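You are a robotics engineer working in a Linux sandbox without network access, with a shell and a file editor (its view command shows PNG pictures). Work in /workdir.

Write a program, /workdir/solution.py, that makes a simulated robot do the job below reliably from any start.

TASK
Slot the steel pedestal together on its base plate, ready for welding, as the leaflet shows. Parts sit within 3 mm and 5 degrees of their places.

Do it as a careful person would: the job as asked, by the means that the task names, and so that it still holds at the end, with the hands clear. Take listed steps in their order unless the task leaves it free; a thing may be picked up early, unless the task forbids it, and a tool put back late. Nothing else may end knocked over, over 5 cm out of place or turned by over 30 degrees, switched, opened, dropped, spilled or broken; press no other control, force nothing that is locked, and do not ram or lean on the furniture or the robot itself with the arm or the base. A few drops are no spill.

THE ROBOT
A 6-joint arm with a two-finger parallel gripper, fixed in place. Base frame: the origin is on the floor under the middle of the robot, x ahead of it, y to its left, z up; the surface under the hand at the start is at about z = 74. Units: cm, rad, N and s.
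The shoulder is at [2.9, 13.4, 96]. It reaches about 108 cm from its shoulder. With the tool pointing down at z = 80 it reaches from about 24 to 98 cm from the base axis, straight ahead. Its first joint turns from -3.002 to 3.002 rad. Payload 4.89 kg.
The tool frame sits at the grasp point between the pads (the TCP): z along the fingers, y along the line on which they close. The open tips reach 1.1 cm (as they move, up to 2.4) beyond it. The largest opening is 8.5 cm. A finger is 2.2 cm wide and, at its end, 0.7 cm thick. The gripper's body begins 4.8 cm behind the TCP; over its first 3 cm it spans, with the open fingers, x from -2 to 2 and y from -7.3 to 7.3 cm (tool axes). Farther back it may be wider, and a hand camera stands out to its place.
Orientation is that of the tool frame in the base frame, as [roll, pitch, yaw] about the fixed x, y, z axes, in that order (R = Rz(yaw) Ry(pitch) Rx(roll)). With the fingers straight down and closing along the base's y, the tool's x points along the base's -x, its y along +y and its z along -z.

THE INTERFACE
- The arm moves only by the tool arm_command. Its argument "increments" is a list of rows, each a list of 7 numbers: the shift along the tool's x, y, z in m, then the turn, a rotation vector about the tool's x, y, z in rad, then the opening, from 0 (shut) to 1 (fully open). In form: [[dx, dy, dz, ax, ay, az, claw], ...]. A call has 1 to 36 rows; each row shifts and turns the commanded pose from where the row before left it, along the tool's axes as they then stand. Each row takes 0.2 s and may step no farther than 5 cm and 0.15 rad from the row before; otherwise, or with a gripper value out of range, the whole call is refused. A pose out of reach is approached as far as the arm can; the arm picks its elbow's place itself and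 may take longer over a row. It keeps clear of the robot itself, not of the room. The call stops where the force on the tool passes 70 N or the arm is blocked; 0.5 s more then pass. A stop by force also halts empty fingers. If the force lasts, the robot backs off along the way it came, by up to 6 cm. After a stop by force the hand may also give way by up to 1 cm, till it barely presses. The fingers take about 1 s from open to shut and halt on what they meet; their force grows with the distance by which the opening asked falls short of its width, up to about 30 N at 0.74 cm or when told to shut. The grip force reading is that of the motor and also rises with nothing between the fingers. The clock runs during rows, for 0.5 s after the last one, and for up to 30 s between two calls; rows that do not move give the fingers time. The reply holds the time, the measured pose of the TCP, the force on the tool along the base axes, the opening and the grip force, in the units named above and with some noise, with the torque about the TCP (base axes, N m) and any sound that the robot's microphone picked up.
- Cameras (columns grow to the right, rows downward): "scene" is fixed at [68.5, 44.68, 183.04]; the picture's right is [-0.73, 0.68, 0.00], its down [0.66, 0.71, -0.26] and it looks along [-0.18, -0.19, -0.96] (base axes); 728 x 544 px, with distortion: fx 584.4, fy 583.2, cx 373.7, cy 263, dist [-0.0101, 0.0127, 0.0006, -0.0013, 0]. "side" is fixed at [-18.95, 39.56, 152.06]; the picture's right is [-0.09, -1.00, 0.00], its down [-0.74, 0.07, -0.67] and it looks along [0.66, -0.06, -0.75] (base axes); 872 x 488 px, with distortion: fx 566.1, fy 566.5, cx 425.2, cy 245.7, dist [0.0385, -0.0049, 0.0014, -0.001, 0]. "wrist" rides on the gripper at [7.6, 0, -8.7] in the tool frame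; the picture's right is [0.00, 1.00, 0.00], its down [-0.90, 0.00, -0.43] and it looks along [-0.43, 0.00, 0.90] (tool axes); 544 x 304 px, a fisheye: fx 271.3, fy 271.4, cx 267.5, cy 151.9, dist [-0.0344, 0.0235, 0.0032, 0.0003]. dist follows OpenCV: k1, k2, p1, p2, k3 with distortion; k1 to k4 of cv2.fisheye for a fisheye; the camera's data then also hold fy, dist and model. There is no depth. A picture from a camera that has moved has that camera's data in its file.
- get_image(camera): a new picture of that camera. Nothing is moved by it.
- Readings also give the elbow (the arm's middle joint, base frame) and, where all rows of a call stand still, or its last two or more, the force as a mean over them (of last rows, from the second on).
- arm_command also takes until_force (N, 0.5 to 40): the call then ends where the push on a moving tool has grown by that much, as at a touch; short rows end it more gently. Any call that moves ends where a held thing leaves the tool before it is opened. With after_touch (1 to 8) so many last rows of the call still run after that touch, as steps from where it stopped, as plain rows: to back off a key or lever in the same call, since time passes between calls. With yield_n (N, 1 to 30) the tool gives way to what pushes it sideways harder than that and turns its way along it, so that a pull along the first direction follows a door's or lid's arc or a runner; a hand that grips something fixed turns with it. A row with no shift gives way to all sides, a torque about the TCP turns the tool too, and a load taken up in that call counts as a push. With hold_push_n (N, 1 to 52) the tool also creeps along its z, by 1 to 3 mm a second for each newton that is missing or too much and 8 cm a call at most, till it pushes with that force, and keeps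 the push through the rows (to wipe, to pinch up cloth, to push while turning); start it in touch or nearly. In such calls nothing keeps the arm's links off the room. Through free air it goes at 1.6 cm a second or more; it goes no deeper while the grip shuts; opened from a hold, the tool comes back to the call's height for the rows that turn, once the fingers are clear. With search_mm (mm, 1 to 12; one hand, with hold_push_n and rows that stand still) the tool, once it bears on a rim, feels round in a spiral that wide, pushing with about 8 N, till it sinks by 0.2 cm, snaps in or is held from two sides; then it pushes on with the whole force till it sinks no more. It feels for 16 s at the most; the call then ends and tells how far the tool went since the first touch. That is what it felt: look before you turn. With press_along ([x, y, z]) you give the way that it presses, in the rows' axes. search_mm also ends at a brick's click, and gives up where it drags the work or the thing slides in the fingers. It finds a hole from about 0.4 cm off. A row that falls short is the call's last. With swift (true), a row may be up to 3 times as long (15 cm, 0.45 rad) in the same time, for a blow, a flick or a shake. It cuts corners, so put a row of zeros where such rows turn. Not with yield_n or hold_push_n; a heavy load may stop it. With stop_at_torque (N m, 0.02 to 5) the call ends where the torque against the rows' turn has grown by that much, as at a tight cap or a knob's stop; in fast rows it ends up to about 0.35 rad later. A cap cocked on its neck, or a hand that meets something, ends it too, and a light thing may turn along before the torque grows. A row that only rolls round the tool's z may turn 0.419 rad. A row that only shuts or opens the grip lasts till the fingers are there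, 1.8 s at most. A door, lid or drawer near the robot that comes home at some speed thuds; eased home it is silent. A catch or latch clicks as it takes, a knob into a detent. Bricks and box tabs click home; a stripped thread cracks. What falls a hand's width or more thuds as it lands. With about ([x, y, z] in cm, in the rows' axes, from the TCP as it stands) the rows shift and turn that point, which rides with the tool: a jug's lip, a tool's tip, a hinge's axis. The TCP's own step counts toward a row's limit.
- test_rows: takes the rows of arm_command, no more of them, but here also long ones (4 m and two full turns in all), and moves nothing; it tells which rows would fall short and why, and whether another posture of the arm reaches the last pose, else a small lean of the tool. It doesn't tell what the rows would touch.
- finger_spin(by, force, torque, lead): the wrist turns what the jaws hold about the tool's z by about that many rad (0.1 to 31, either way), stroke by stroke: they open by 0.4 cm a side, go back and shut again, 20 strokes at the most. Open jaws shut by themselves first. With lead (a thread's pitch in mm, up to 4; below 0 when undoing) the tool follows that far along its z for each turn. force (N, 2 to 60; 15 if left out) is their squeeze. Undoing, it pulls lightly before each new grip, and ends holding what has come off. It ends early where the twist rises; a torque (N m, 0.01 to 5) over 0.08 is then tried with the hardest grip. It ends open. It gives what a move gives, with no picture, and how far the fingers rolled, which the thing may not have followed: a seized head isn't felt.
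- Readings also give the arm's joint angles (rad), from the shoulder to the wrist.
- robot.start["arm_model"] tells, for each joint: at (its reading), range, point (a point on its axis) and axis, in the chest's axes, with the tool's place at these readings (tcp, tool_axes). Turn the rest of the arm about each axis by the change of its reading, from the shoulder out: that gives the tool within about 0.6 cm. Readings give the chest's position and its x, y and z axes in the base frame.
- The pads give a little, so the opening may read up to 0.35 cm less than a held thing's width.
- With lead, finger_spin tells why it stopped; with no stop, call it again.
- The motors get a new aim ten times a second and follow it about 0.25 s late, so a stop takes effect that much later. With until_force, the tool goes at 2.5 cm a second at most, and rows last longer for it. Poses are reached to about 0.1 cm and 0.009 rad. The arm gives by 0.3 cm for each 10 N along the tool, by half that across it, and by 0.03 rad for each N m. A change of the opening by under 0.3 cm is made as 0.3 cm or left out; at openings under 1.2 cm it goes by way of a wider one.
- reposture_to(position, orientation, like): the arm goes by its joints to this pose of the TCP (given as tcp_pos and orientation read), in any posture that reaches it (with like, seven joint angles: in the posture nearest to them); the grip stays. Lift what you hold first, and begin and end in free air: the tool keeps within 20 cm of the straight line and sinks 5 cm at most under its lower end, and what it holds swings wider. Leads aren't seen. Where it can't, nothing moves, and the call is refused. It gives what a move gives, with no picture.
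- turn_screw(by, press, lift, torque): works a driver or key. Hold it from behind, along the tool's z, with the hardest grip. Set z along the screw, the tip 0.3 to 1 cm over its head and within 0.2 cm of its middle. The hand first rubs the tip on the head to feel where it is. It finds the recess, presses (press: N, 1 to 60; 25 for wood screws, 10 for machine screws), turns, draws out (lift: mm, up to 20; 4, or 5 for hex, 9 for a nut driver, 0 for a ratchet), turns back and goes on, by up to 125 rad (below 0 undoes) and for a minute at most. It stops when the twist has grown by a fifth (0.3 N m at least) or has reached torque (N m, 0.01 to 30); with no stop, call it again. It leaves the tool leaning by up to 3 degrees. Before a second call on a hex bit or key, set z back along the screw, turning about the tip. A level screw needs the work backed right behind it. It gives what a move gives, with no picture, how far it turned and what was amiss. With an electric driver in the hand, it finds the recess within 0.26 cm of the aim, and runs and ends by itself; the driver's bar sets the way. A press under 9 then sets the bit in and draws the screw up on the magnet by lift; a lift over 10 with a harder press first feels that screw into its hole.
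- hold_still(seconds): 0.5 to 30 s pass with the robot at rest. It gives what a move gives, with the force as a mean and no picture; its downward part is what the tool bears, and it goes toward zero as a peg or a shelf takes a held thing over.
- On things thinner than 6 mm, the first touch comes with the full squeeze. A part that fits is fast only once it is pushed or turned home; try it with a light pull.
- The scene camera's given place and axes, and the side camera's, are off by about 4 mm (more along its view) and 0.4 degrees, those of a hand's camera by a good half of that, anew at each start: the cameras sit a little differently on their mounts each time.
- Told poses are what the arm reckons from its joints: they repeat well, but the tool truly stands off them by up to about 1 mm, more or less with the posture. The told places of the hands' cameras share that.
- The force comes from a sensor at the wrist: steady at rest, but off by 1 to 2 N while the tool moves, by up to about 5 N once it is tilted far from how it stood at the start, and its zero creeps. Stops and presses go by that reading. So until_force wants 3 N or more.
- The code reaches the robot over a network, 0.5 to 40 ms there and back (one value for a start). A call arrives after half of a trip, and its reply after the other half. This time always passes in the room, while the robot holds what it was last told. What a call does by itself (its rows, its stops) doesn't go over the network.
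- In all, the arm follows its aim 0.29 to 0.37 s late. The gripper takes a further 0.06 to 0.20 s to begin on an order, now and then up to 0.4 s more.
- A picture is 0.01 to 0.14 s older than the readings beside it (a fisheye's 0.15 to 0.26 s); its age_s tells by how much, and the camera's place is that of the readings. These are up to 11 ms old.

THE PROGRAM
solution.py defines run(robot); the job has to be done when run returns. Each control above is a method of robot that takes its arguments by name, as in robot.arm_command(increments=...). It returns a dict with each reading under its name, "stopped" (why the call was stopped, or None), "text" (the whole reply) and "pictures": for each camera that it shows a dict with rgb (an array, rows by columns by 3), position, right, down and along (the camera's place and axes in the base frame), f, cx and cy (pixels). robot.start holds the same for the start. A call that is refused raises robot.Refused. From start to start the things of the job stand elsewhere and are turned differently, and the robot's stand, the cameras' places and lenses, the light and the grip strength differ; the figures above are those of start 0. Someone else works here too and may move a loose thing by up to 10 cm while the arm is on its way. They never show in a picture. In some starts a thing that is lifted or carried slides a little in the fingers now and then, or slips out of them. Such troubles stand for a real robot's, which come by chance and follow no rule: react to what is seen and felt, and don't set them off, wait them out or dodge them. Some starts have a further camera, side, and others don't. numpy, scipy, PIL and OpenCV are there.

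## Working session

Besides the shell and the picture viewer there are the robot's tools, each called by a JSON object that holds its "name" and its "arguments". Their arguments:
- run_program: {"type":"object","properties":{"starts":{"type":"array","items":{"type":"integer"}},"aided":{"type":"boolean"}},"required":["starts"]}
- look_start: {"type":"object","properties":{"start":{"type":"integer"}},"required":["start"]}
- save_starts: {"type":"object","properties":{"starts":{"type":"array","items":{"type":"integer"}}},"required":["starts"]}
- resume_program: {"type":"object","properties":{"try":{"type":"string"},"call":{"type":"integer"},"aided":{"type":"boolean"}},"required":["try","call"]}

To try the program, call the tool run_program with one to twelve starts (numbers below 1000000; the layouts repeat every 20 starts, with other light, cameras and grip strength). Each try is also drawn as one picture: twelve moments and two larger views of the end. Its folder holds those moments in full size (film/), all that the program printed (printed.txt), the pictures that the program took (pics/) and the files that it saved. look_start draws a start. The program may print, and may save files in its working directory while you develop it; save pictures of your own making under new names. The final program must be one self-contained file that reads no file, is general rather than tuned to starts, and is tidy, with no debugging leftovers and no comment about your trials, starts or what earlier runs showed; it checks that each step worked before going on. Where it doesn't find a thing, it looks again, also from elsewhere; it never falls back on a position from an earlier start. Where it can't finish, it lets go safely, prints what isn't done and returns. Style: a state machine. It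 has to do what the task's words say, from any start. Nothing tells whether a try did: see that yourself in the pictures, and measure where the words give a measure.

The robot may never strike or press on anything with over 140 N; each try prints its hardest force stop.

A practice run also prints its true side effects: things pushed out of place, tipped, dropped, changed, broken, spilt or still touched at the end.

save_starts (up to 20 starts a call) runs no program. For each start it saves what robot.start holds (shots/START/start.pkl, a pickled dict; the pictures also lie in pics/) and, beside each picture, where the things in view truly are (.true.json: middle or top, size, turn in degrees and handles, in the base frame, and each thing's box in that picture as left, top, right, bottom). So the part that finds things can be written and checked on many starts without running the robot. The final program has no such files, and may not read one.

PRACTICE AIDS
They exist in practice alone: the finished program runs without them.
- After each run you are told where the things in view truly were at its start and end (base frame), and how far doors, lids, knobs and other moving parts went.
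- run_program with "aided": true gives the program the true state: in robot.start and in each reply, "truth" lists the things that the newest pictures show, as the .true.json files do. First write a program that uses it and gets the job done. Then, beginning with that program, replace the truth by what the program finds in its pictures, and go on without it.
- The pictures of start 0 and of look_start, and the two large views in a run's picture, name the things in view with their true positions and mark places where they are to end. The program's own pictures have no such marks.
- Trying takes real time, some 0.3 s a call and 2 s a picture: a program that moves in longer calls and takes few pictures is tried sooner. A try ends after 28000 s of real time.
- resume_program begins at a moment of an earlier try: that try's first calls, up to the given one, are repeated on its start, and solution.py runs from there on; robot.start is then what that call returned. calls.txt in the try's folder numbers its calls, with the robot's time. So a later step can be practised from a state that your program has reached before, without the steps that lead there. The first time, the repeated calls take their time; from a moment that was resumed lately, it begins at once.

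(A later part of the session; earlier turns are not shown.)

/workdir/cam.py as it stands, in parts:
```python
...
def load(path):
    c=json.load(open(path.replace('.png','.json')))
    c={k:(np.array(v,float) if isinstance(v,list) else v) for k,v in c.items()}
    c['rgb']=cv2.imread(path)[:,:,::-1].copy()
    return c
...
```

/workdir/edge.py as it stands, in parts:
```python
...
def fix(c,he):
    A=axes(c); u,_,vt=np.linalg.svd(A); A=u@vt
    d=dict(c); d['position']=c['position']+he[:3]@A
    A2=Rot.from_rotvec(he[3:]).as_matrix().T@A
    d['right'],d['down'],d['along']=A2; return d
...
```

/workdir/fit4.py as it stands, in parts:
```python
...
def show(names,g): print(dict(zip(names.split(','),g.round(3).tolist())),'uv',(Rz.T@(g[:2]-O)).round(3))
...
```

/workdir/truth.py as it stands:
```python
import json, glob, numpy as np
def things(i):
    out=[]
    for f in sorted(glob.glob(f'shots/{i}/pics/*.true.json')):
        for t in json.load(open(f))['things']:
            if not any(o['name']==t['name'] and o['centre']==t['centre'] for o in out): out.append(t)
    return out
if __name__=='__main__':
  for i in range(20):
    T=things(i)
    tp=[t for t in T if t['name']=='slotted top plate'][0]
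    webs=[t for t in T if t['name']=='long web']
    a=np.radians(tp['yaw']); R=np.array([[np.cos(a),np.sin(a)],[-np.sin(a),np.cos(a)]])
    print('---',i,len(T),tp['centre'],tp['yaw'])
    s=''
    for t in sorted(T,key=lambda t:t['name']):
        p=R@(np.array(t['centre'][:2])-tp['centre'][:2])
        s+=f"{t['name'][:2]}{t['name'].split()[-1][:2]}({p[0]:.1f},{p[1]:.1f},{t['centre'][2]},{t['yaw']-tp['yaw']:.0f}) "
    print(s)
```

View /workdir/v/a.png

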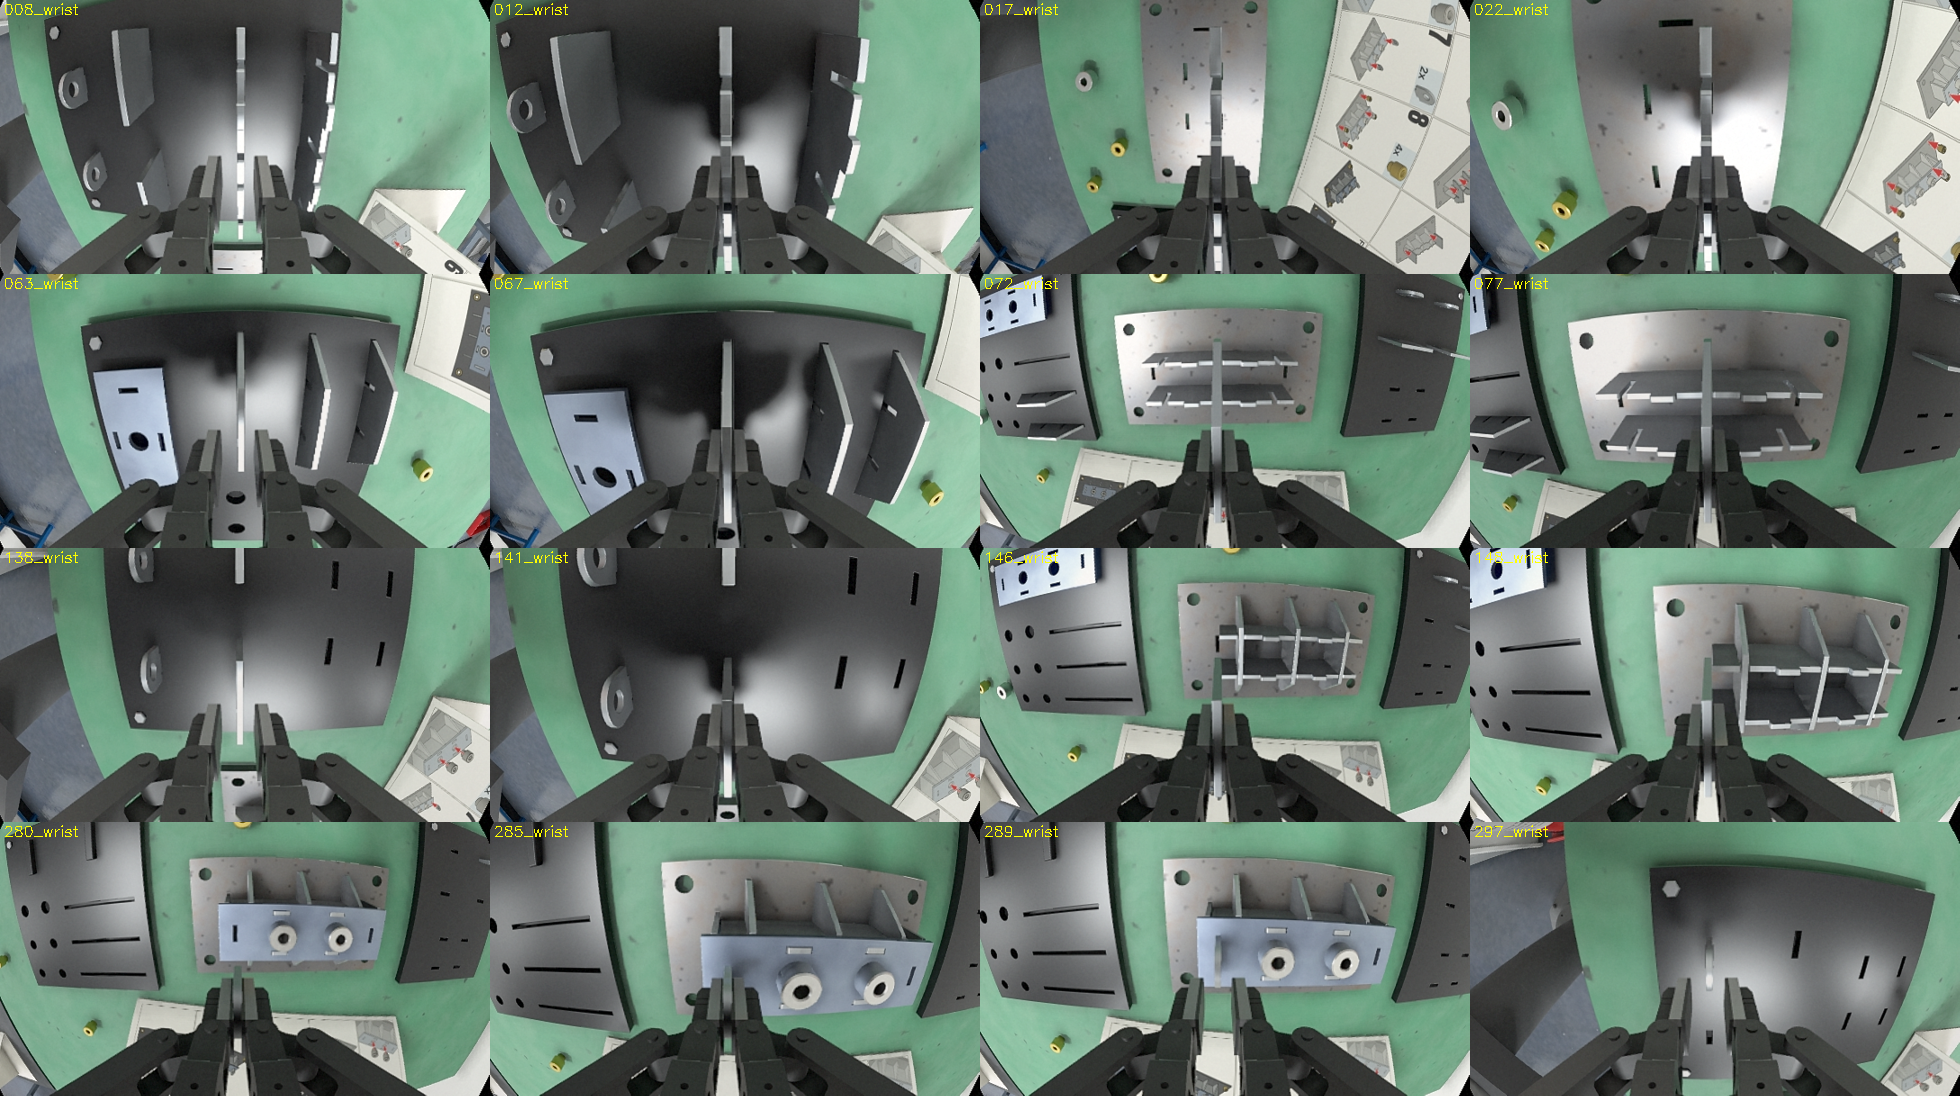

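View /workdir/v/b.png

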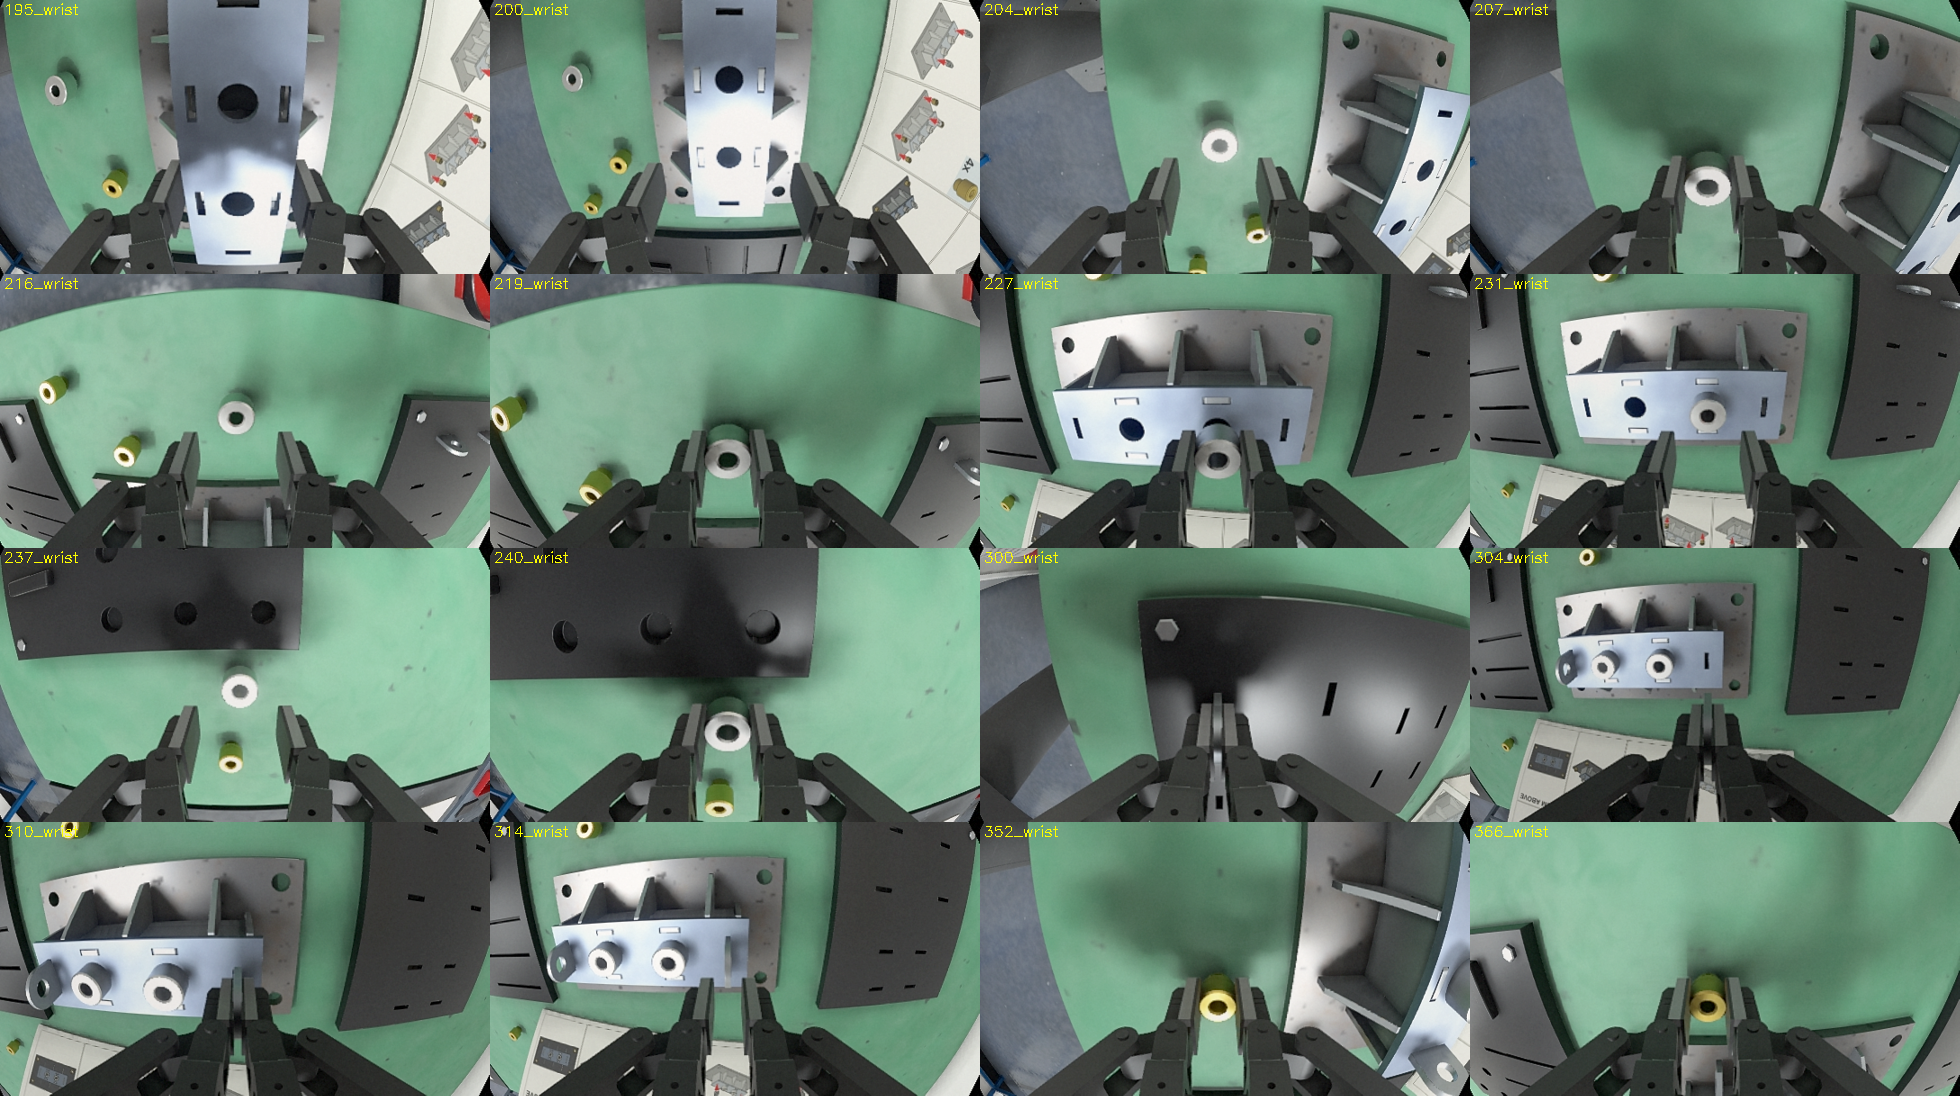

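```bash
mkdir -p /workdir/src; cd /workdir/src; cat > p1_base.py <<'E'
"""Slots the steel pedestal together on its base plate, in the leaflet's order.

Lengths are in cm. Poses are 4 x 4 matrices in the work frame: its origin lies on the bench under
the middle of the base plate, x runs along the plate, y away from the robot and z up. A part's own
frame sits in the middle of its top face, with x along its length.
"""
import copy
from dataclasses import dataclass, field

import cv2
import numpy as np
from numpy.linalg import inv, norm
from scipy.ndimage import map_coordinates, maximum_filter
from scipy.spatial.transform import Rotation

QUARTER = np.pi / 2


# ---------------------------------------------------------------- poses

def pose_of(x=0.0, y=0.0, z=0.0, yaw=0.0, pitch=0.0, roll=0.0):
    pose = np.eye(4)
    pose[:3, :3] = Rotation.from_euler("xyz", [roll, pitch, yaw]).as_matrix()
    pose[:3, 3] = x, y, z
    return pose


def hand_at(x, y, z, heading, lean=0.0):
    """Fingers down, the camera looking toward heading, the tips leaning that way by lean."""
    return pose_of(x, y, z, heading, np.pi - lean)


def shifted(pose, x=0.0, y=0.0, z=0.0):
    return pose_of(x, y, z) @ pose


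def at_height(pose, z):
    return shifted(pose, z=z - pose[2, 3])


def carried(pose, points):
    return np.asarray(points, float) @ pose[:3, :3].T + pose[:3, 3]


def turn_between(a, b):
    return Rotation.from_matrix(a[:3, :3].T @ b[:3, :3]).as_rotvec()


def poses_between(a, b, step, turn=0.14):
    """Evenly spaced poses from just after a up to b."""
    shift, spin = b[:3, 3] - a[:3, 3], turn_between(a, b)
    count = int(max(1, np.ceil(norm(shift) / step), np.ceil(norm(spin) / turn)))
    poses = []
    for share in np.arange(1, count + 1) / count:
        pose = shifted(a, *shift * share)
        pose[:3, :3] = a[:3, :3] @ Rotation.from_rotvec(spin * share).as_matrix()
        poses.append(pose)
    return poses


def grid(xs, ys, z):
    x, y = np.meshgrid(xs, ys)
    return np.stack([x, y, np.full(x.shape, z)], -1)


# ---------------------------------------------------------------- pictures

def red(rgb):
    return rgb[..., 0]


def blue(rgb):
    return rgb[..., 2]


def grey(rgb):
    return rgb.mean(-1)


def steel(rgb):
    """High on bare metal, low on the green bench and in dark openings."""
    return rgb[..., 0] - 0.4 * rgb[..., 1]


def bench(rgb):
    """1 on the green bench, 0 on anything else."""
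    excess = (rgb[..., 1] - np.maximum(rgb[..., 0], rgb[..., 2])) / (rgb[..., 1] + 20)
    return np.clip((excess - 0.04) / 0.08, 0, 1)


def paper(rgb):
    """1 on what is light and has little colour, 0 on anything else."""
    level = rgb.min(-1) / np.percentile(grey(rgb), 90)
    return np.clip((level - 0.4) / 0.2, 0, 1) * (1 - bench(rgb))


class Picture:
    """A picture with its camera's lens and pose."""

    def __init__(self, data):
        self.rgb = np.asarray(data["rgb"], np.float32)
        self.focal = np.array([data["f"], data.get("fy", data["f"])])
        self.centre = np.array([data["cx"], data["cy"]])
        self.lens = np.array(data.get("dist", np.zeros(5)), float)
        self.fisheye = data.get("model") == "fisheye"
        self.pose = pose_of(*data["position"])
        axes = np.array([data["right"], data["down"], data["along"]]).T
        self.pose[:3, :3] = Rotation.from_matrix(axes).as_matrix()

    def posed(self, pose):
        other = copy.copy(self)
        other.pose = pose
        return other

    def project(self, points):
        q = (np.asarray(points, float) - self.pose[:3, 3]) @ self.pose[:3, :3]
        k = self.lens
        if self.fisheye:
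            side = norm(q[..., :2], axis=-1) + 1e-9
            angle = np.minimum(np.arctan2(side, q[..., 2]), 1.5)
            bent = angle * np.polyval([*k[::-1], 1], angle ** 2)
            flat = q[..., :2] * (bent / side)[..., None]
        else:
            x, y = (np.clip(q[..., i] / np.maximum(q[..., 2], 1e-3), -1.3, 1.3) for i in (0, 1))
            r = x * x + y * y
            gain = 1 + r * (k[0] + r * (k[1] + r * k[4]))
            flat = np.stack([x * gain + 2 * k[2] * x * y + k[3] * (r + 2 * x * x),
                             y * gain + 2 * k[3] * x * y + k[2] * (r + 2 * y * y)], -1)
        return flat * self.focal + self.centre

    def sample(self, image, points, outside=np.nan):
        """The image's values at a two-dimensional array of points."""
        pixels = self.project(points).astype(np.float32)
        return cv2.remap(image.astype(np.float32), pixels, None, cv2.INTER_LINEAR,
                         borderValue=(outside,) * 3)


# ---------------------------------------------------------------- edge models
# An outline is an array of rows: a point, the edge's direction there, and the way off the face.

def line(a, b, count, outward):
    a, b = np.array(a, float), np.array(b, float)
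    shares = (np.arange(count)[:, None] + 0.7) / (count + 0.4)
    return np.c_[a + (b - a) * shares, np.tile([*(b - a) / norm(b - a), *outward], (count, 1))]


def rectangle(x, y, length, width, counts, side=1, z=0.0):
    a, b = length / 2, width / 2
    return np.vstack(
        [line((x - a, y + s * b, z), (x + a, y + s * b, z), counts[0], (0, s * side, 0)) for s in (-1, 1)]
        + [line((x + s * a, y - b, z), (x + s * a, y + b, z), counts[1], (s * side, 0, 0)) for s in (-1, 1)])


def circle(x, y, radius, count, side=1):
    angles = np.arange(count) * 2 * np.pi / count
    c, s, o = np.cos(angles), np.sin(angles), np.zeros(count)
    return np.c_[x + radius * c, y + radius * s, o, -s, c, o, side * c, side * s, o]


def placed(pose, outline):
    turn = pose[:3, :3].T
    return np.c_[carried(pose, outline[:, :3]), outline[:, 3:6] @ turn, outline[:, 6:] @ turn]


def edge_frames(picture, outline):
    """Where the outline's points fall in the picture, and the unit normals off the face there."""
    points = outline[:, :3]
    pixels = picture.project(points)
    along = picture.project(points + 0.01 * outline[:, 3:6]) - pixels
    outward = picture.project(points + 0.01 * outline[:, 6:]) - pixels
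    normals = along[:, ::-1] * [-1, 1] / (norm(along, axis=1, keepdims=True) + 1e-12)
    return pixels, normals * np.sign((normals * outward).sum(1, keepdims=True))


def find_edges(picture, outline, channel, reach, either_way=False, least=4.0):
    """Looks up to reach pixels across each model point for a step down off the face."""
    image = cv2.GaussianBlur(channel(picture.rgb), (0, 0), max(0.5, reach / 5))
    pixels, normals = edge_frames(picture, outline)
    offsets = np.arange(-reach - 1, reach + 1.01, 0.25)
    spots = pixels[:, None] + normals[:, None] * offsets[None, :, None]
    profile = map_coordinates(image, [spots[..., 1], spots[..., 0]], order=3, mode="nearest")
    steps, offsets = profile[:, :-4] - profile[:, 4:], offsets[2:-2]
    steps = abs(steps) if either_way else steps
    peaks = steps * (steps == maximum_filter(steps, (1, 3))) * np.exp(-0.5 * (offsets / reach) ** 2)
    rows, best = np.arange(len(steps)), peaks[:, 1:-1].argmax(1) + 1
    before, peak, after = (steps[rows, best + i] for i in (-1, 0, 1))
    offset = offsets[best] + 0.125 * np.clip((before - after) / (before - 2 * peak + after - 1e-9), -2, 2)
    inside = ((pixels > 3) & (pixels < np.array(image.shape[::-1]) - 4)).all(1)
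    found = inside & (peaks[rows, best] > 0) & (peak > least / max(1, reach / 4))
    return pixels + normals * offset[:, None], normals, found, inside


def fit_edges(views, guess, spread, channel, reaches, either_way=False):
    """Fits numbers to pictures: views(numbers) pairs each picture with the outline it should show.

    Gives the numbers and the share of the outline's points in view that lie on an edge.
    """
    guess, spread = np.array(guess, float), np.array(spread, float)
    numbers = guess.copy()
    for reach in reaches:
        edges = [find_edges(picture, outline, channel, reach, either_way) for picture, outline in views(numbers)]

        def misses(trial):
            return np.concatenate([((picture.project(outline[:, :3]) - spots) * normals).sum(1)[found]
                                   for (picture, outline), (spots, normals, found, _) in zip(views(trial), edges)])

        for _ in range(4):
            miss = misses(numbers)
            slopes = np.stack([(misses(numbers + step) - miss) / 1e-5 for step in np.eye(len(guess)) * 1e-5], 1)
            weighted = slopes.T / (1 + (miss / max(0.3, reach / 4)) ** 2)
            numbers -= np.linalg.solve(weighted @ slopes + np.diag(spread ** -2), weighted @ miss + (numbers - guess) / spread ** 2)
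    return numbers, (abs(misses(numbers)) < 1).sum() / max(1, sum(inside.sum() for *_, inside in edges))
E
cat > p2_find.py <<'E'


# ---------------------------------------------------------------- the things on the bench

BENCH_HEIGHT = 74.0
BASE_TOP, RACK_TOP = 1.0, 1.4
BASE = (0.0, 0.0, 24.0, 14.0)
RACKS = ((-28.0, -3.0, 21.0, 25.0), (29.5, -3.0, 24.0, 25.0))
RING_HOLES = [(x, y) for x in (34.0, 39.0) for y in (-3.5, 2.0, 7.0)]
CORNERS = ((-10.3, 5.2), (10.3, 5.2), (-10.3, -5.2), (10.3, -5.2))
BASE_RIM = rectangle(*BASE, (24, 16))
BASE_OUTLINE = np.vstack(
    [BASE_RIM]
    + [rectangle(x, y, 2.03, 0.44, (6, 2), -1) for x in (-3, 3) for y in (-2, 2)]
    + [rectangle(x, 0, 0.44, 2.03, (2, 6), -1) for x in (-7.77, 7.77)]
    + [circle(x, y, 0.72, 16, -1) for x, y in CORNERS])
LEAFLET_WIDTH, LEAFLET_HEIGHT, LEAFLET_LEAN, LEAFLET_FOOT = 42.0, 30.5, np.radians(30), 17.0
RING_TOP = 2.45


def find_fixture(pictures):
    """The pose of the base plate and its two racks as gaps in the bench's green, and a score."""
    cell = 0.5
    xs, ys = np.arange(-70, 160, cell), np.arange(-140, 140, cell)
    ground = grid(xs, ys, BASE_TOP)
    green = np.max([picture.sample(bench(picture.rgb), ground, 0) for picture in pictures], 0)
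    span = np.arange(-48, 48.1, cell)
    points = grid(span, span, 0)
    best = (-1, None)
    for yaw in np.radians(np.arange(0, 360, 1.5)):
        local = carried(pose_of(yaw=-yaw), points)
        outside = np.min([np.maximum(abs(local[..., 0] - x) - length / 2, abs(local[..., 1] - y) - width / 2)
                          for x, y, length, width in (BASE, *RACKS)], 0)
        margin, face = (outside > 0) & (outside < 2.5), (outside < 0) & (outside > -4)
        scores = cv2.filter2D(green, -1, margin / margin.sum() - face / face.sum(), borderType=cv2.BORDER_CONSTANT)
        row, column = np.unravel_index(scores.argmax(), scores.shape)
        if scores[row, column] > best[0]:
            best = (scores[row, column], pose_of(xs[column], ys[row], 0, yaw))
    return best[1], best[0]


def leaflet_border(inset):
    """Points round the leaflet's sheet, that far inside its edge, from the middle of its foot."""
    half = LEAFLET_WIDTH / 2 - inset
    flat = ([(x, y) for x in np.linspace(-19, 19, 12) for y in (inset, LEAFLET_HEIGHT - inset)]
            + [(x, y) for x in (-half, half) for y in np.linspace(2, LEAFLET_HEIGHT - 2, 10)])
    return np.array([(x, y * np.sin(LEAFLET_LEAN), y * np.cos(LEAFLET_LEAN)) for x, y in flat])


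def find_leaflet(pictures):
    """The pose of the standing leaflet, from its light outline in the pictures, and a score."""
    images = [cv2.GaussianBlur(paper(picture.rgb) - 0.5 * bench(picture.rgb), (0, 0), 1.5) for picture in pictures]

    def search(xs, ys, yaws, inset):
        feet = grid(xs, ys, 0).reshape(-1, 1, 3)
        best = (-np.inf,)
        for yaw in yaws:
            inner, outer = (feet + carried(pose_of(yaw=yaw), leaflet_border(s * inset)) for s in (1, -1))
            scores = sum(np.nan_to_num(picture.sample(image, inner) - picture.sample(image, outer)).mean(1)
                         for picture, image in zip(pictures, images))
            best = max(best, (scores.max() / len(pictures), *feet[scores.argmax(), 0, :2], yaw))
        return best

    score, x, y, yaw = search(np.arange(-50, 51, 2.0), np.arange(0, 41, 2.0), np.radians(np.arange(-60, 61, 4)), 2.0)
    near = np.arange(-3, 3.1, 0.4)
    score, x, y, yaw = search(x + near, y + near, yaw + np.radians(np.arange(-5, 5.1, 1)), 0.8)
    return pose_of(x, y, 0, yaw), score


def find_rings(picture, xs, ys, z=RING_TOP):
    """Light ring faces with a dark hole at that height: (score, x, y, how yellow), best first."""
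    cell = 0.12
    ground = grid(np.arange(*xs, cell), np.arange(*ys, cell), z)
    flat = cv2.GaussianBlur(picture.sample(np.log(red(picture.rgb) + 15), ground), (0, 0), 0.8)

    def beside(radius, angle):
        return np.roll(flat, np.rint(np.array([np.sin(angle), np.cos(angle)]) * radius / cell).astype(int), (0, 1))

    contrasts = [beside(0.75, angle) - np.maximum(flat, beside(1.6, angle)) for angle in np.arange(12) * np.pi / 6]
    scores = np.nan_to_num(np.sort(contrasts, 0)[:6].mean(0) + 0 * np.sum(contrasts, 0))
    rings = []
    for row, column in np.argwhere((scores > 0.04) & (scores == maximum_filter(scores, 15))):
        x, y, _ = ground[row, column]
        r, _, b = picture.sample(picture.rgb, circle(x, y, 0.75, 12)[None, :, :3] + [0, 0, z])[0].mean(0)
        rings.append((scores[row, column], x, y, (r - b) / (r + 10)))
    return sorted(rings, reverse=True)
E
cat > ../off.py <<'E'
import pickle,sys,time
exec(open('/workdir/src/p1_base.py').read()+open('/workdir/src/p2_find.py').read())
from truth import things
def start(i):
    s=pickle.load(open(f'/workdir/shots/{i}/start.pkl','rb')); T=things(i)
    tp=[t for t in T if t['name']=='slotted top plate'][0]
    F=pose_of(*tp['centre'][:2],74,np.radians(-45))@pose_of(-29.5,11)
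    return s,T,F
def pics(s,F): 
    return {k:(lambda p:p.posed(inv(F)@p.pose))(Picture(v)) for k,v in s['pictures'].items()}
def dots(p,P,col=(255,0,0),im=None,r=2):
    im=p.rgb.astype('u1').copy() if im is None else im
    for q in p.project(P):
        cv2.circle(im,tuple(int(round(x)) for x in np.clip(q,-1e4,1e4)),r,col,-1)
    return im
def sheet(ims,cols,out,scale=1):
    ims=[cv2.resize(i,None,fx=scale,fy=scale,interpolation=cv2.INTER_AREA if scale<1 else cv2.INTER_CUBIC) for i in ims]
    H=max(i.shape[0] for i in ims);W=max(i.shape[1] for i in ims)
    ims=[np.pad(i,((0,H-i.shape[0]),(0,W-i.shape[1]),(0,0))) for i in ims]
    while len(ims)%cols: ims.append(ims[0]*0)
    cv2.imwrite(out,np.vstack([np.hstack(ims[i:i+cols]) for i in range(0,len(ims),cols)])[:,:,::-1])
E
cd ..; cat > t1.py <<'E'
from off import *
ims=[]
for i in range(20):
    s,T,F=start(i); G=pose_of(z=74); P=pics(s,G); t=time.time()
    o=''
    for use in (('scene','side','wrist'),('scene','wrist')):
        f,sc=find_fixture([P[k] for k in use]); e=inv(F)@G@f
        o+=f' | fix {sc:.2f} err {e[0,3]:.1f} {e[1,3]:.1f} {np.degrees(np.arctan2(e[1,0],e[0,0])):.1f}'
    t1=time.time()-t; P=pics(s,F); t=time.time()
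    for use in (('scene','wrist'),('scene','side','wrist')):
        L,sc=find_leaflet([P[k] for k in use]); o+=f' | leaf {sc:.2f} {L[0,3]:.1f} {L[1,3]:.1f} {np.degrees(np.arctan2(L[1,0],L[0,0])):.0f}'
    az=inv(F)@[6,0,74,1]
    print(i,o,round(t1,1),round(time.time()-t,1),'axis',az[:2].round(1),np.degrees(np.arctan2(-az[1],-az[0])).round(),flush=True)
    ims.append(dots(P['scene'],carried(L,leaflet_border(0)),r=3))
sheet(ims,5,'v/a.png',.54)
E
python3 t1.py
```

```text
0  | fix 0.91 err -0.6 0.0 -0.0 | fix 0.90 err -0.6 0.0 -0.0 | leaf 0.78 7.4 20.2 17 | leaf 0.85 7.0 20.2 16 9.9 1.8 axis [ -2.7 -53.7] 87.0
1  | fix 0.84 err 0.2 -0.7 -0.0 | fix 0.79 err 0.2 -0.7 1.5 | leaf 0.29 -16.2 17.8 -12 | leaf 0.18 -16.2 17.8 -12 11.0 1.8 axis [  2.3 -58.7] 92.0
2  | fix 0.92 err 0.1 0.0 -0.0 | fix 0.93 err 0.4 0.4 -0.0 | leaf 0.64 3.0 21.8 8 | leaf 0.58 2.6 21.8 8 10.2 1.6 axis [ -2.7 -53.7] 87.0
3  | fix 0.84 err 0.9 -0.0 -0.0 | fix 0.89 err 1.2 -0.4 -0.0 | leaf 0.73 -1.4 18.6 4 | leaf 0.60 -1.4 18.6 4 9.7 1.7 axis [  2.3 -58.7] 92.0
4  | fix 0.90 err 0.9 -0.1 -0.0 | fix 0.93 err 0.9 -0.1 -0.0 | leaf 0.81 -11.4 12.6 -6 | leaf 0.66 -11.4 12.6 -6 10.4 1.7 axis [  7.3 -63.8] 97.0
5  | fix 0.91 err 0.4 -0.4 -0.0 | fix 0.91 err 0.4 0.3 -0.0 | leaf 0.77 2.6 21.0 -14 | leaf 0.69 2.6 20.6 -13 10.4 1.7 axis [ -7.8 -58.7] 82.0
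6  | fix 0.83 err -0.3 -1.0 -0.0 | fix 0.88 err -0.6 -0.7 -0.0 | leaf 0.54 -14.2 19.8 -17 | leaf 0.38 -14.2 19.8 -17 9.8 1.6 axis [ -2.7 -53.7] 87.0
7  | fix 0.89 err 0.4 -0.4 -0.0 | fix 0.88 err 0.4 -0.4 -0.0 | leaf 0.87 1.0 14.2 -8 | leaf 0.74 1.4 13.8 -6 10.0 1.8 axis [ -7.8 -53.8] 82.0
8  | fix 0.79 err -0.6 -0.7 -0.0 | fix 0.88 err -1.3 -0.7 -0.0 | leaf 0.77 -11.0 12.6 5 | leaf 0.52 -11.0 12.6 5 10.0 1.7 axis [  7.2 -58.7] 97.0
9  | fix 0.87 err 0.0 -0.2 -0.0 | fix 0.90 err -0.3 0.2 -0.0 | leaf 0.83 -7.8 15.0 -12 | leaf 0.65 -7.4 14.6 -12 10.6 1.8 axis [ -2.8 -68.8] 88.0
10  | fix 0.93 err -0.1 -0.3 -0.0 | fix 0.92 err -0.1 -0.3 -0.0 | leaf 0.82 6.2 19.0 12 | leaf 0.73 6.2 19.0 13 9.3 1.6 axis [ 12.2 -53.7] 103.0
11  | fix 0.91 err 0.1 0.6 -0.0 | fix 0.91 err 0.1 0.6 -0.0 | leaf 0.76 -7.4 16.6 -19 | leaf 0.62 -7.4 16.6 -19 9.0 1.6 axis [ -2.7 -58.8] 87.0
12  | fix 0.73 err -0.2 0.3 -0.0 | fix 0.92 err -0.6 0.7 -0.0 | leaf 0.74 11.8 19.8 1 | leaf 0.59 12.2 19.8 1 9.1 1.6 axis [  2.3 -53.8] 92.0
13  | fix 0.90 err 0.4 -0.3 -0.0 | fix 0.92 err 0.4 -0.3 -0.0 | leaf 0.64 -1.4 19.8 19 | leaf 0.60 -1.8 19.4 19 9.1 1.6 axis [ -2.7 -53.7] 87.0
14  | fix 0.91 err -0.1 0.2 -0.0 | fix 0.91 err -0.5 -0.1 -0.0 | leaf 0.74 8.2 18.6 -4 | leaf 0.71 8.2 18.6 -3 9.2 1.6 axis [  7.3 -63.8] 97.0
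15  | fix 0.86 err -0.8 0.4 -0.0 | fix 0.92 err -0.5 0.0 -0.0 | leaf 0.78 -0.2 21.4 1 | leaf 0.61 -0.2 21.4 1 10.6 1.8 axis [ 12.2 -53.7] 103.0
16  | fix 0.85 err -0.5 -0.1 -0.0 | fix 0.85 err -0.5 -0.1 -0.0 | leaf 0.74 3.4 22.2 4 | leaf 0.62 3.0 21.8 4 10.0 1.7 axis [ 12.2 -58.8] 102.0
17  | fix 0.92 err 0.2 0.0 -0.0 | fix 0.93 err 0.2 0.0 -0.0 | leaf 0.85 11.8 17.8 -1 | leaf 0.72 11.4 17.8 -1 9.6 1.6 axis [  7.3 -48.8] 99.0
18  | fix 0.92 err 0.0 -0.2 -0.0 | fix 0.93 err 0.0 -0.2 -0.0 | leaf 0.72 10.6 19.4 -8 | leaf 0.62 10.6 19.8 -8 9.9 1.7 axis [ -2.8 -68.8] 88.0
19  | fix 0.91 err 0.5 0.3 -0.0 | fix 0.90 err 0.9 -0.0 -0.0 | leaf 0.73 1.8 17.8 -1 | leaf 0.80 1.4 17.8 -2 10.5 1.8 axis [  2.3 -53.8] 92.0
```

View /workdir/v/a.png

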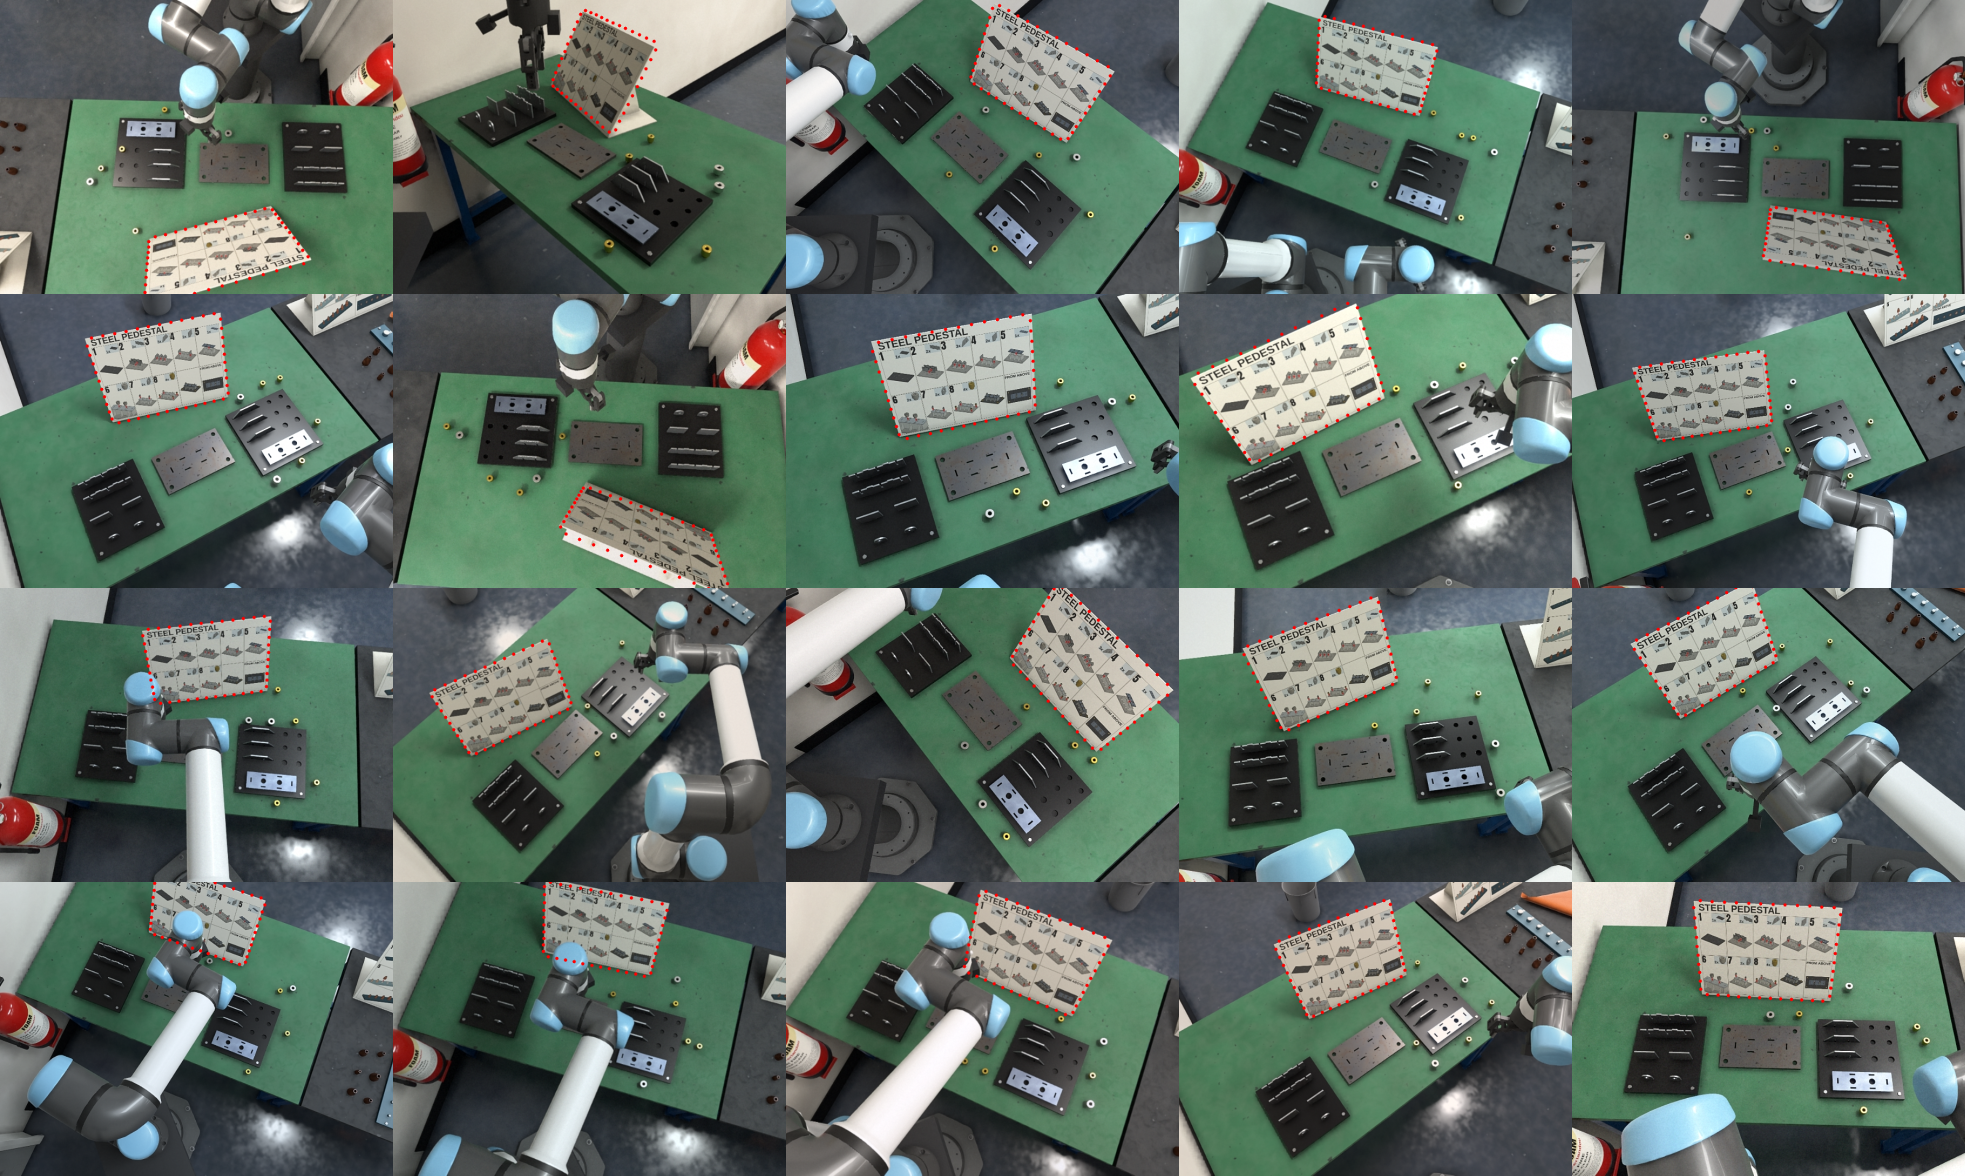

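```bash
cd /workdir; ls src; grep -rn "test_rows" runs/*/solution.py | head -5; grep -rhi -A3 "fall short\|would" runs/*/printed.txt | head -20
```

```text
p1_base.py
p2_find.py
```

```bash
cd /workdir; cat > t2.py <<'E'
from off import *
for i in range(20):
    s,T,F=start(i); P=pics(s,F)
    R=[(t['name'][0],carried(inv(F),t['centre'])) for t in T if t['name'] in('wide bush','corner boss')]
    L,_=find_leaflet(list(P.values()))
    for k in('scene','side','wrist'):
        p=P[k]; c=find_rings(p,(-20,66),(-28,36)); o='';fp=[]
        hull=cv2.convexHull(p.project(carried(L,leaflet_border(0))).astype('f4'))
        for sc,x,y,yl in c:
            d=[norm(r[:2]-[x,y]) for _,r in R]; j=int(np.argmin(d))
            if d[j]<2.2: o+=f' {R[j][0]}{j}:{sc:.2f}/{yl:.2f}'
            elif cv2.pointPolygonTest(hull,tuple(p.project([x,y,2.45])),False)<0: fp.append(f'{sc:.2f}@{x:.0f},{y:.0f}')
        print(i,k,o,'| FP',len(fp),fp[:3])
E
python3 t2.py
```

```text
0 scene  c2:0.92/0.23 c3:0.72/0.11 c4:0.67/0.10 c5:0.65/0.52 w1:0.64/0.02 w0:0.49/0.11 | FP 2 ['0.09@-7,-23', '0.04@-11,-4']
0 side  w0:0.72/0.07 c5:0.66/0.23 c2:0.61/0.37 c3:0.53/0.41 c4:0.46/0.45 | FP 1 ['0.14@17,-15']
0 wrist  c5:0.67/0.32 w1:0.43/0.03 c4:0.42/0.32 | FP 0 []
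1 scene  c3:1.04/0.57 c5:0.85/0.56 w1:0.77/0.10 w0:0.74/0.10 c2:0.71/0.50 c4:0.71/0.49 | FP 2 ['0.12@-17,-16', '0.05@41,-16']
1 side  c2:0.75/0.43 w1:0.74/0.05 c5:0.71/0.53 w0:0.70/0.04 c3:0.69/0.47 c4:0.57/0.42 | FP 2 ['0.06@44,-25', '0.05@38,-26']
1 wrist  c3:0.49/0.19 c5:0.30/0.09 w1:0.20/-0.00 c2:0.14/0.03 w0:0.14/-0.00 | FP 0 []
2 scene  c4:0.95/0.46 c3:0.93/0.32 w0:0.79/0.03 c2:0.76/0.48 w1:0.73/0.01 c5:0.73/0.46 | FP 0 []
2 side  c4:0.73/0.49 c3:0.68/0.52 w0:0.66/0.01 c2:0.65/0.43 c5:0.64/0.46 w1:0.58/0.02 | FP 4 ['0.07@41,-14', '0.05@24,-1', '0.05@20,-1']
2 wrist  w0:0.78/-0.11 | FP 0 []
3 scene  c5:0.94/0.21 w1:0.90/-0.01 c3:0.85/0.38 c2:0.82/0.40 c4:0.73/0.43 w0:0.72/-0.03 | FP 1 ['0.05@30,-27']
3 side  c5:0.78/0.53 w0:0.71/0.07 c2:0.63/0.49 c4:0.63/0.44 c3:0.61/0.49 w1:0.56/0.04 | FP 2 ['0.05@23,4', '0.04@9,-14']
3 wrist  w0:0.61/-0.03 c5:0.36/0.05 | FP 0 []
4 scene  c4:0.83/0.44 w0:0.75/0.01 c2:0.72/0.14 w1:0.64/-0.01 c5:0.62/0.45 c3:0.61/0.11 | FP 1 ['0.04@-10,-4']
4 side  w0:0.83/0.06 w1:0.73/0.08 c2:0.65/0.54 c4:0.54/0.44 c3:0.40/0.40 c5:0.39/0.42 c4:0.06/0.29 | FP 2 ['0.13@41,-16', '0.08@-16,-16']
4 wrist  c4:0.79/0.29 c5:0.74/0.49 w1:0.63/-0.07 w0:0.47/-0.03 c3:0.37/0.04 | FP 0 []
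5 scene  c3:0.80/0.06 w1:0.77/-0.00 w0:0.75/-0.00 c4:0.73/0.21 c2:0.73/0.22 c5:0.71/0.10 | FP 2 ['0.14@19,-15', '0.06@15,-26']
5 side  c3:0.93/0.53 c5:0.79/0.51 w1:0.77/0.08 w0:0.63/0.07 c2:0.59/0.49 c4:0.53/0.48 | FP 0 []
5 wrist  c3:0.77/0.12 w1:0.72/0.00 c5:0.38/0.16 | FP 4 ['0.18@-17,-15', '0.08@19,-15', '0.07@28,-9']
6 scene  c4:0.65/0.52 w0:0.64/0.10 w1:0.61/0.10 c2:0.56/0.54 c3:0.55/0.54 c5:0.54/0.53 | FP 1 ['0.05@-11,-4']
6 side  c5:0.96/0.49 c4:0.87/0.45 w1:0.82/0.02 w0:0.81/0.01 c3:0.79/0.45 c2:0.77/0.45 | FP 9 ['0.20@-17,-16', '0.09@40,-16', '0.09@20,-16']
6 wrist  c4:0.89/0.44 w1:0.55/-0.00 c3:0.44/0.10 c2:0.44/0.09 | FP 0 []
7 scene  c5:0.93/0.31 c4:0.89/0.13 w1:0.87/-0.04 c2:0.82/0.22 w0:0.81/-0.01 c3:0.80/0.20 | FP 1 ['0.10@19,-15']
7 side  c3:0.85/0.49 c2:0.82/0.49 w0:0.79/0.02 w1:0.46/0.03 c5:0.44/0.48 c4:0.39/0.47 | FP 0 []
7 wrist  c5:0.74/0.44 c4:0.62/0.48 w0:0.48/0.01 c3:0.44/0.13 | FP 1 ['0.12@40,-16']
8 scene  c3:0.87/0.06 c2:0.80/0.40 w1:0.75/0.00 c5:0.70/0.16 w0:0.46/-0.00 | FP 2 ['0.07@32,-14', '0.07@17,-15']
8 side  w1:0.80/0.13 c2:0.60/0.55 w0:0.53/0.13 c5:0.53/0.60 c4:0.49/0.55 c3:0.39/0.48 | FP 2 ['0.04@26,-0', '0.04@21,5']
8 wrist  c3:0.79/0.47 c4:0.48/0.03 w0:0.46/-0.04 c5:0.45/0.40 c2:0.42/0.47 | FP 0 []
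9 scene  c3:0.93/0.27 c5:0.83/0.07 c4:0.80/0.44 w0:0.78/-0.04 c2:0.75/0.06 w1:0.69/-0.04 | FP 2 ['0.13@28,-19', '0.12@24,-16']
9 side  w0:0.62/0.04 c3:0.57/0.49 c2:0.53/0.49 c5:0.49/0.47 w1:0.48/0.04 c4:0.30/0.43 | FP 0 []
9 wrist  c4:0.69/0.51 c5:0.47/0.10 c2:0.39/0.11 c3:0.31/0.23 | FP 1 ['0.12@18,-15']
10 scene  c5:1.11/0.31 w1:1.03/-0.02 c4:1.01/0.13 c3:0.94/0.33 c2:0.92/0.40 w0:0.88/-0.03 | FP 2 ['0.05@-11,11', '0.04@24,-28']
10 side  c4:0.79/0.49 w1:0.75/-0.00 c5:0.68/0.45 c3:0.68/0.46 w0:0.64/0.00 c2:0.53/0.43 | FP 0 []
10 wrist  w0:0.76/0.03 w1:0.66/0.03 c5:0.59/0.40 c4:0.58/0.28 c3:0.52/0.23 c2:0.41/0.27 | FP 1 ['0.10@18,-14']
11 scene  c5:0.95/0.19 w0:0.92/0.05 c4:0.90/0.38 c3:0.70/0.18 w1:0.68/0.05 | FP 0 []
11 side  w0:0.85/0.04 c4:0.79/0.49 w1:0.79/0.04 c2:0.68/0.50 c5:0.60/0.48 c3:0.57/0.50 | FP 3 ['0.08@20,-15', '0.06@11,29', '0.05@40,-15']
11 wrist  c5:0.65/0.45 w1:0.55/-0.00 c2:0.46/0.07 c3:0.43/0.08 | FP 0 []
12 scene  c5:0.96/0.43 c2:0.90/0.49 c3:0.90/0.46 w0:0.83/0.05 c4:0.65/0.50 w1:0.59/0.05 | FP 1 ['0.04@-11,19']
12 side  w0:0.87/0.05 c5:0.84/0.52 c2:0.66/0.49 w1:0.66/0.05 c4:0.38/0.46 c3:0.37/0.49 | FP 0 []
12 wrist  c4:0.78/0.36 w1:0.74/0.04 w0:0.46/0.04 c5:0.30/0.36 | FP 1 ['0.05@-17,-23']
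13 scene  w0:0.82/-0.00 c2:0.79/0.43 c4:0.77/0.18 w1:0.71/0.02 c5:0.68/0.11 c3:0.66/0.10 | FP 3 ['0.05@-11,-4', '0.04@23,9', '0.04@39,-15']
13 side  w1:0.87/0.02 w0:0.86/0.01 c4:0.78/0.43 c5:0.71/0.46 c3:0.69/0.44 c2:0.68/0.42 | FP 1 ['0.04@21,-3']
13 wrist  w1:0.54/0.01 c4:0.44/0.28 c2:0.40/0.37 c3:0.31/0.20 | FP 0 []
14 scene  c3:0.96/0.38 w1:0.94/-0.03 c2:0.76/0.08 c4:0.73/0.17 w0:0.73/-0.04 c5:0.73/0.20 | FP 2 ['0.13@18,-15', '0.09@1,-19']
14 side  w1:0.84/0.02 c2:0.78/0.47 c3:0.72/0.43 w0:0.71/0.01 c5:0.69/0.45 c4:0.52/0.44 | FP 4 ['0.09@-18,-15', '0.06@26,4', '0.05@23,-1']
14 wrist  w1:0.86/0.02 c3:0.37/0.38 c2:0.29/0.20 | FP 1 ['0.18@18,-15']
15 scene  c2:0.97/0.28 c3:0.93/0.20 c5:0.85/0.35 w1:0.85/-0.06 w0:0.76/-0.01 | FP 0 []
15 side  c2:0.86/0.48 c4:0.78/0.45 c3:0.66/0.48 c5:0.53/0.44 w1:0.51/0.07 w0:0.28/0.08 | FP 3 ['0.12@19,-14', '0.11@40,-14', '0.07@-18,-14']
15 wrist  w0:0.83/0.05 c4:0.67/0.30 c2:0.54/0.46 c5:0.53/0.26 w1:0.45/0.04 | FP 0 []
16 scene  w0:1.08/-0.05 c5:1.01/0.22 c2:0.98/0.15 c3:0.88/0.43 w1:0.73/-0.02 c4:0.65/0.46 | FP 0 []
16 side  c5:0.76/0.52 c2:0.68/0.54 w0:0.59/0.09 c3:0.58/0.52 w1:0.48/0.09 c4:0.48/0.48 | FP 0 []
16 wrist  c4:0.54/0.28 w0:0.48/0.02 w1:0.35/0.03 c3:0.21/0.23 | FP 0 []
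17 scene  c4:0.94/0.48 c3:0.86/0.12 w1:0.86/-0.01 w0:0.77/-0.01 c5:0.73/0.51 | FP 0 []
17 side  c5:0.64/0.55 c3:0.61/0.56 c2:0.61/0.52 w0:0.55/0.22 w1:0.54/0.22 c4:0.31/0.56 | FP 3 ['0.09@-18,-15', '0.06@20,-15', '0.05@40,-15']
17 wrist  c5:0.70/0.25 c2:0.68/0.32 c4:0.45/0.15 w0:0.39/0.04 w1:0.34/0.01 | FP 0 []
18 scene  c5:0.99/0.14 w1:0.78/0.05 c3:0.74/0.12 w0:0.71/0.05 c4:0.70/0.16 c2:0.68/0.25 | FP 1 ['0.08@18,-15']
18 side  c3:0.83/0.47 c5:0.79/0.44 c4:0.63/0.49 w1:0.63/0.03 w0:0.57/0.03 c2:0.53/0.44 | FP 3 ['0.15@-18,-16', '0.10@41,-15', '0.07@20,-15']
18 wrist  c5:0.63/0.52 w1:0.60/0.10 c3:0.53/0.10 w0:0.40/0.04 c4:0.39/0.17 | FP 2 ['0.06@19,-15', '0.06@39,-15']
19 scene  c2:0.90/0.18 c4:0.84/0.48 c3:0.80/0.20 c5:0.78/0.15 w0:0.74/0.06 w1:0.72/0.01 | FP 2 ['0.13@19,-14', '0.08@41,-15']
19 side  w0:0.74/0.01 c4:0.68/0.25 c2:0.62/0.18 c3:0.47/0.16 c5:0.43/0.18 w1:0.41/0.01 | FP 1 ['0.14@18,-15']
19 wrist  c2:0.58/0.44 w0:0.57/0.07 c4:0.54/0.43 w1:0.34/0.03 c5:0.32/0.05 c3:0.05/0.10 | FP 0 []
```

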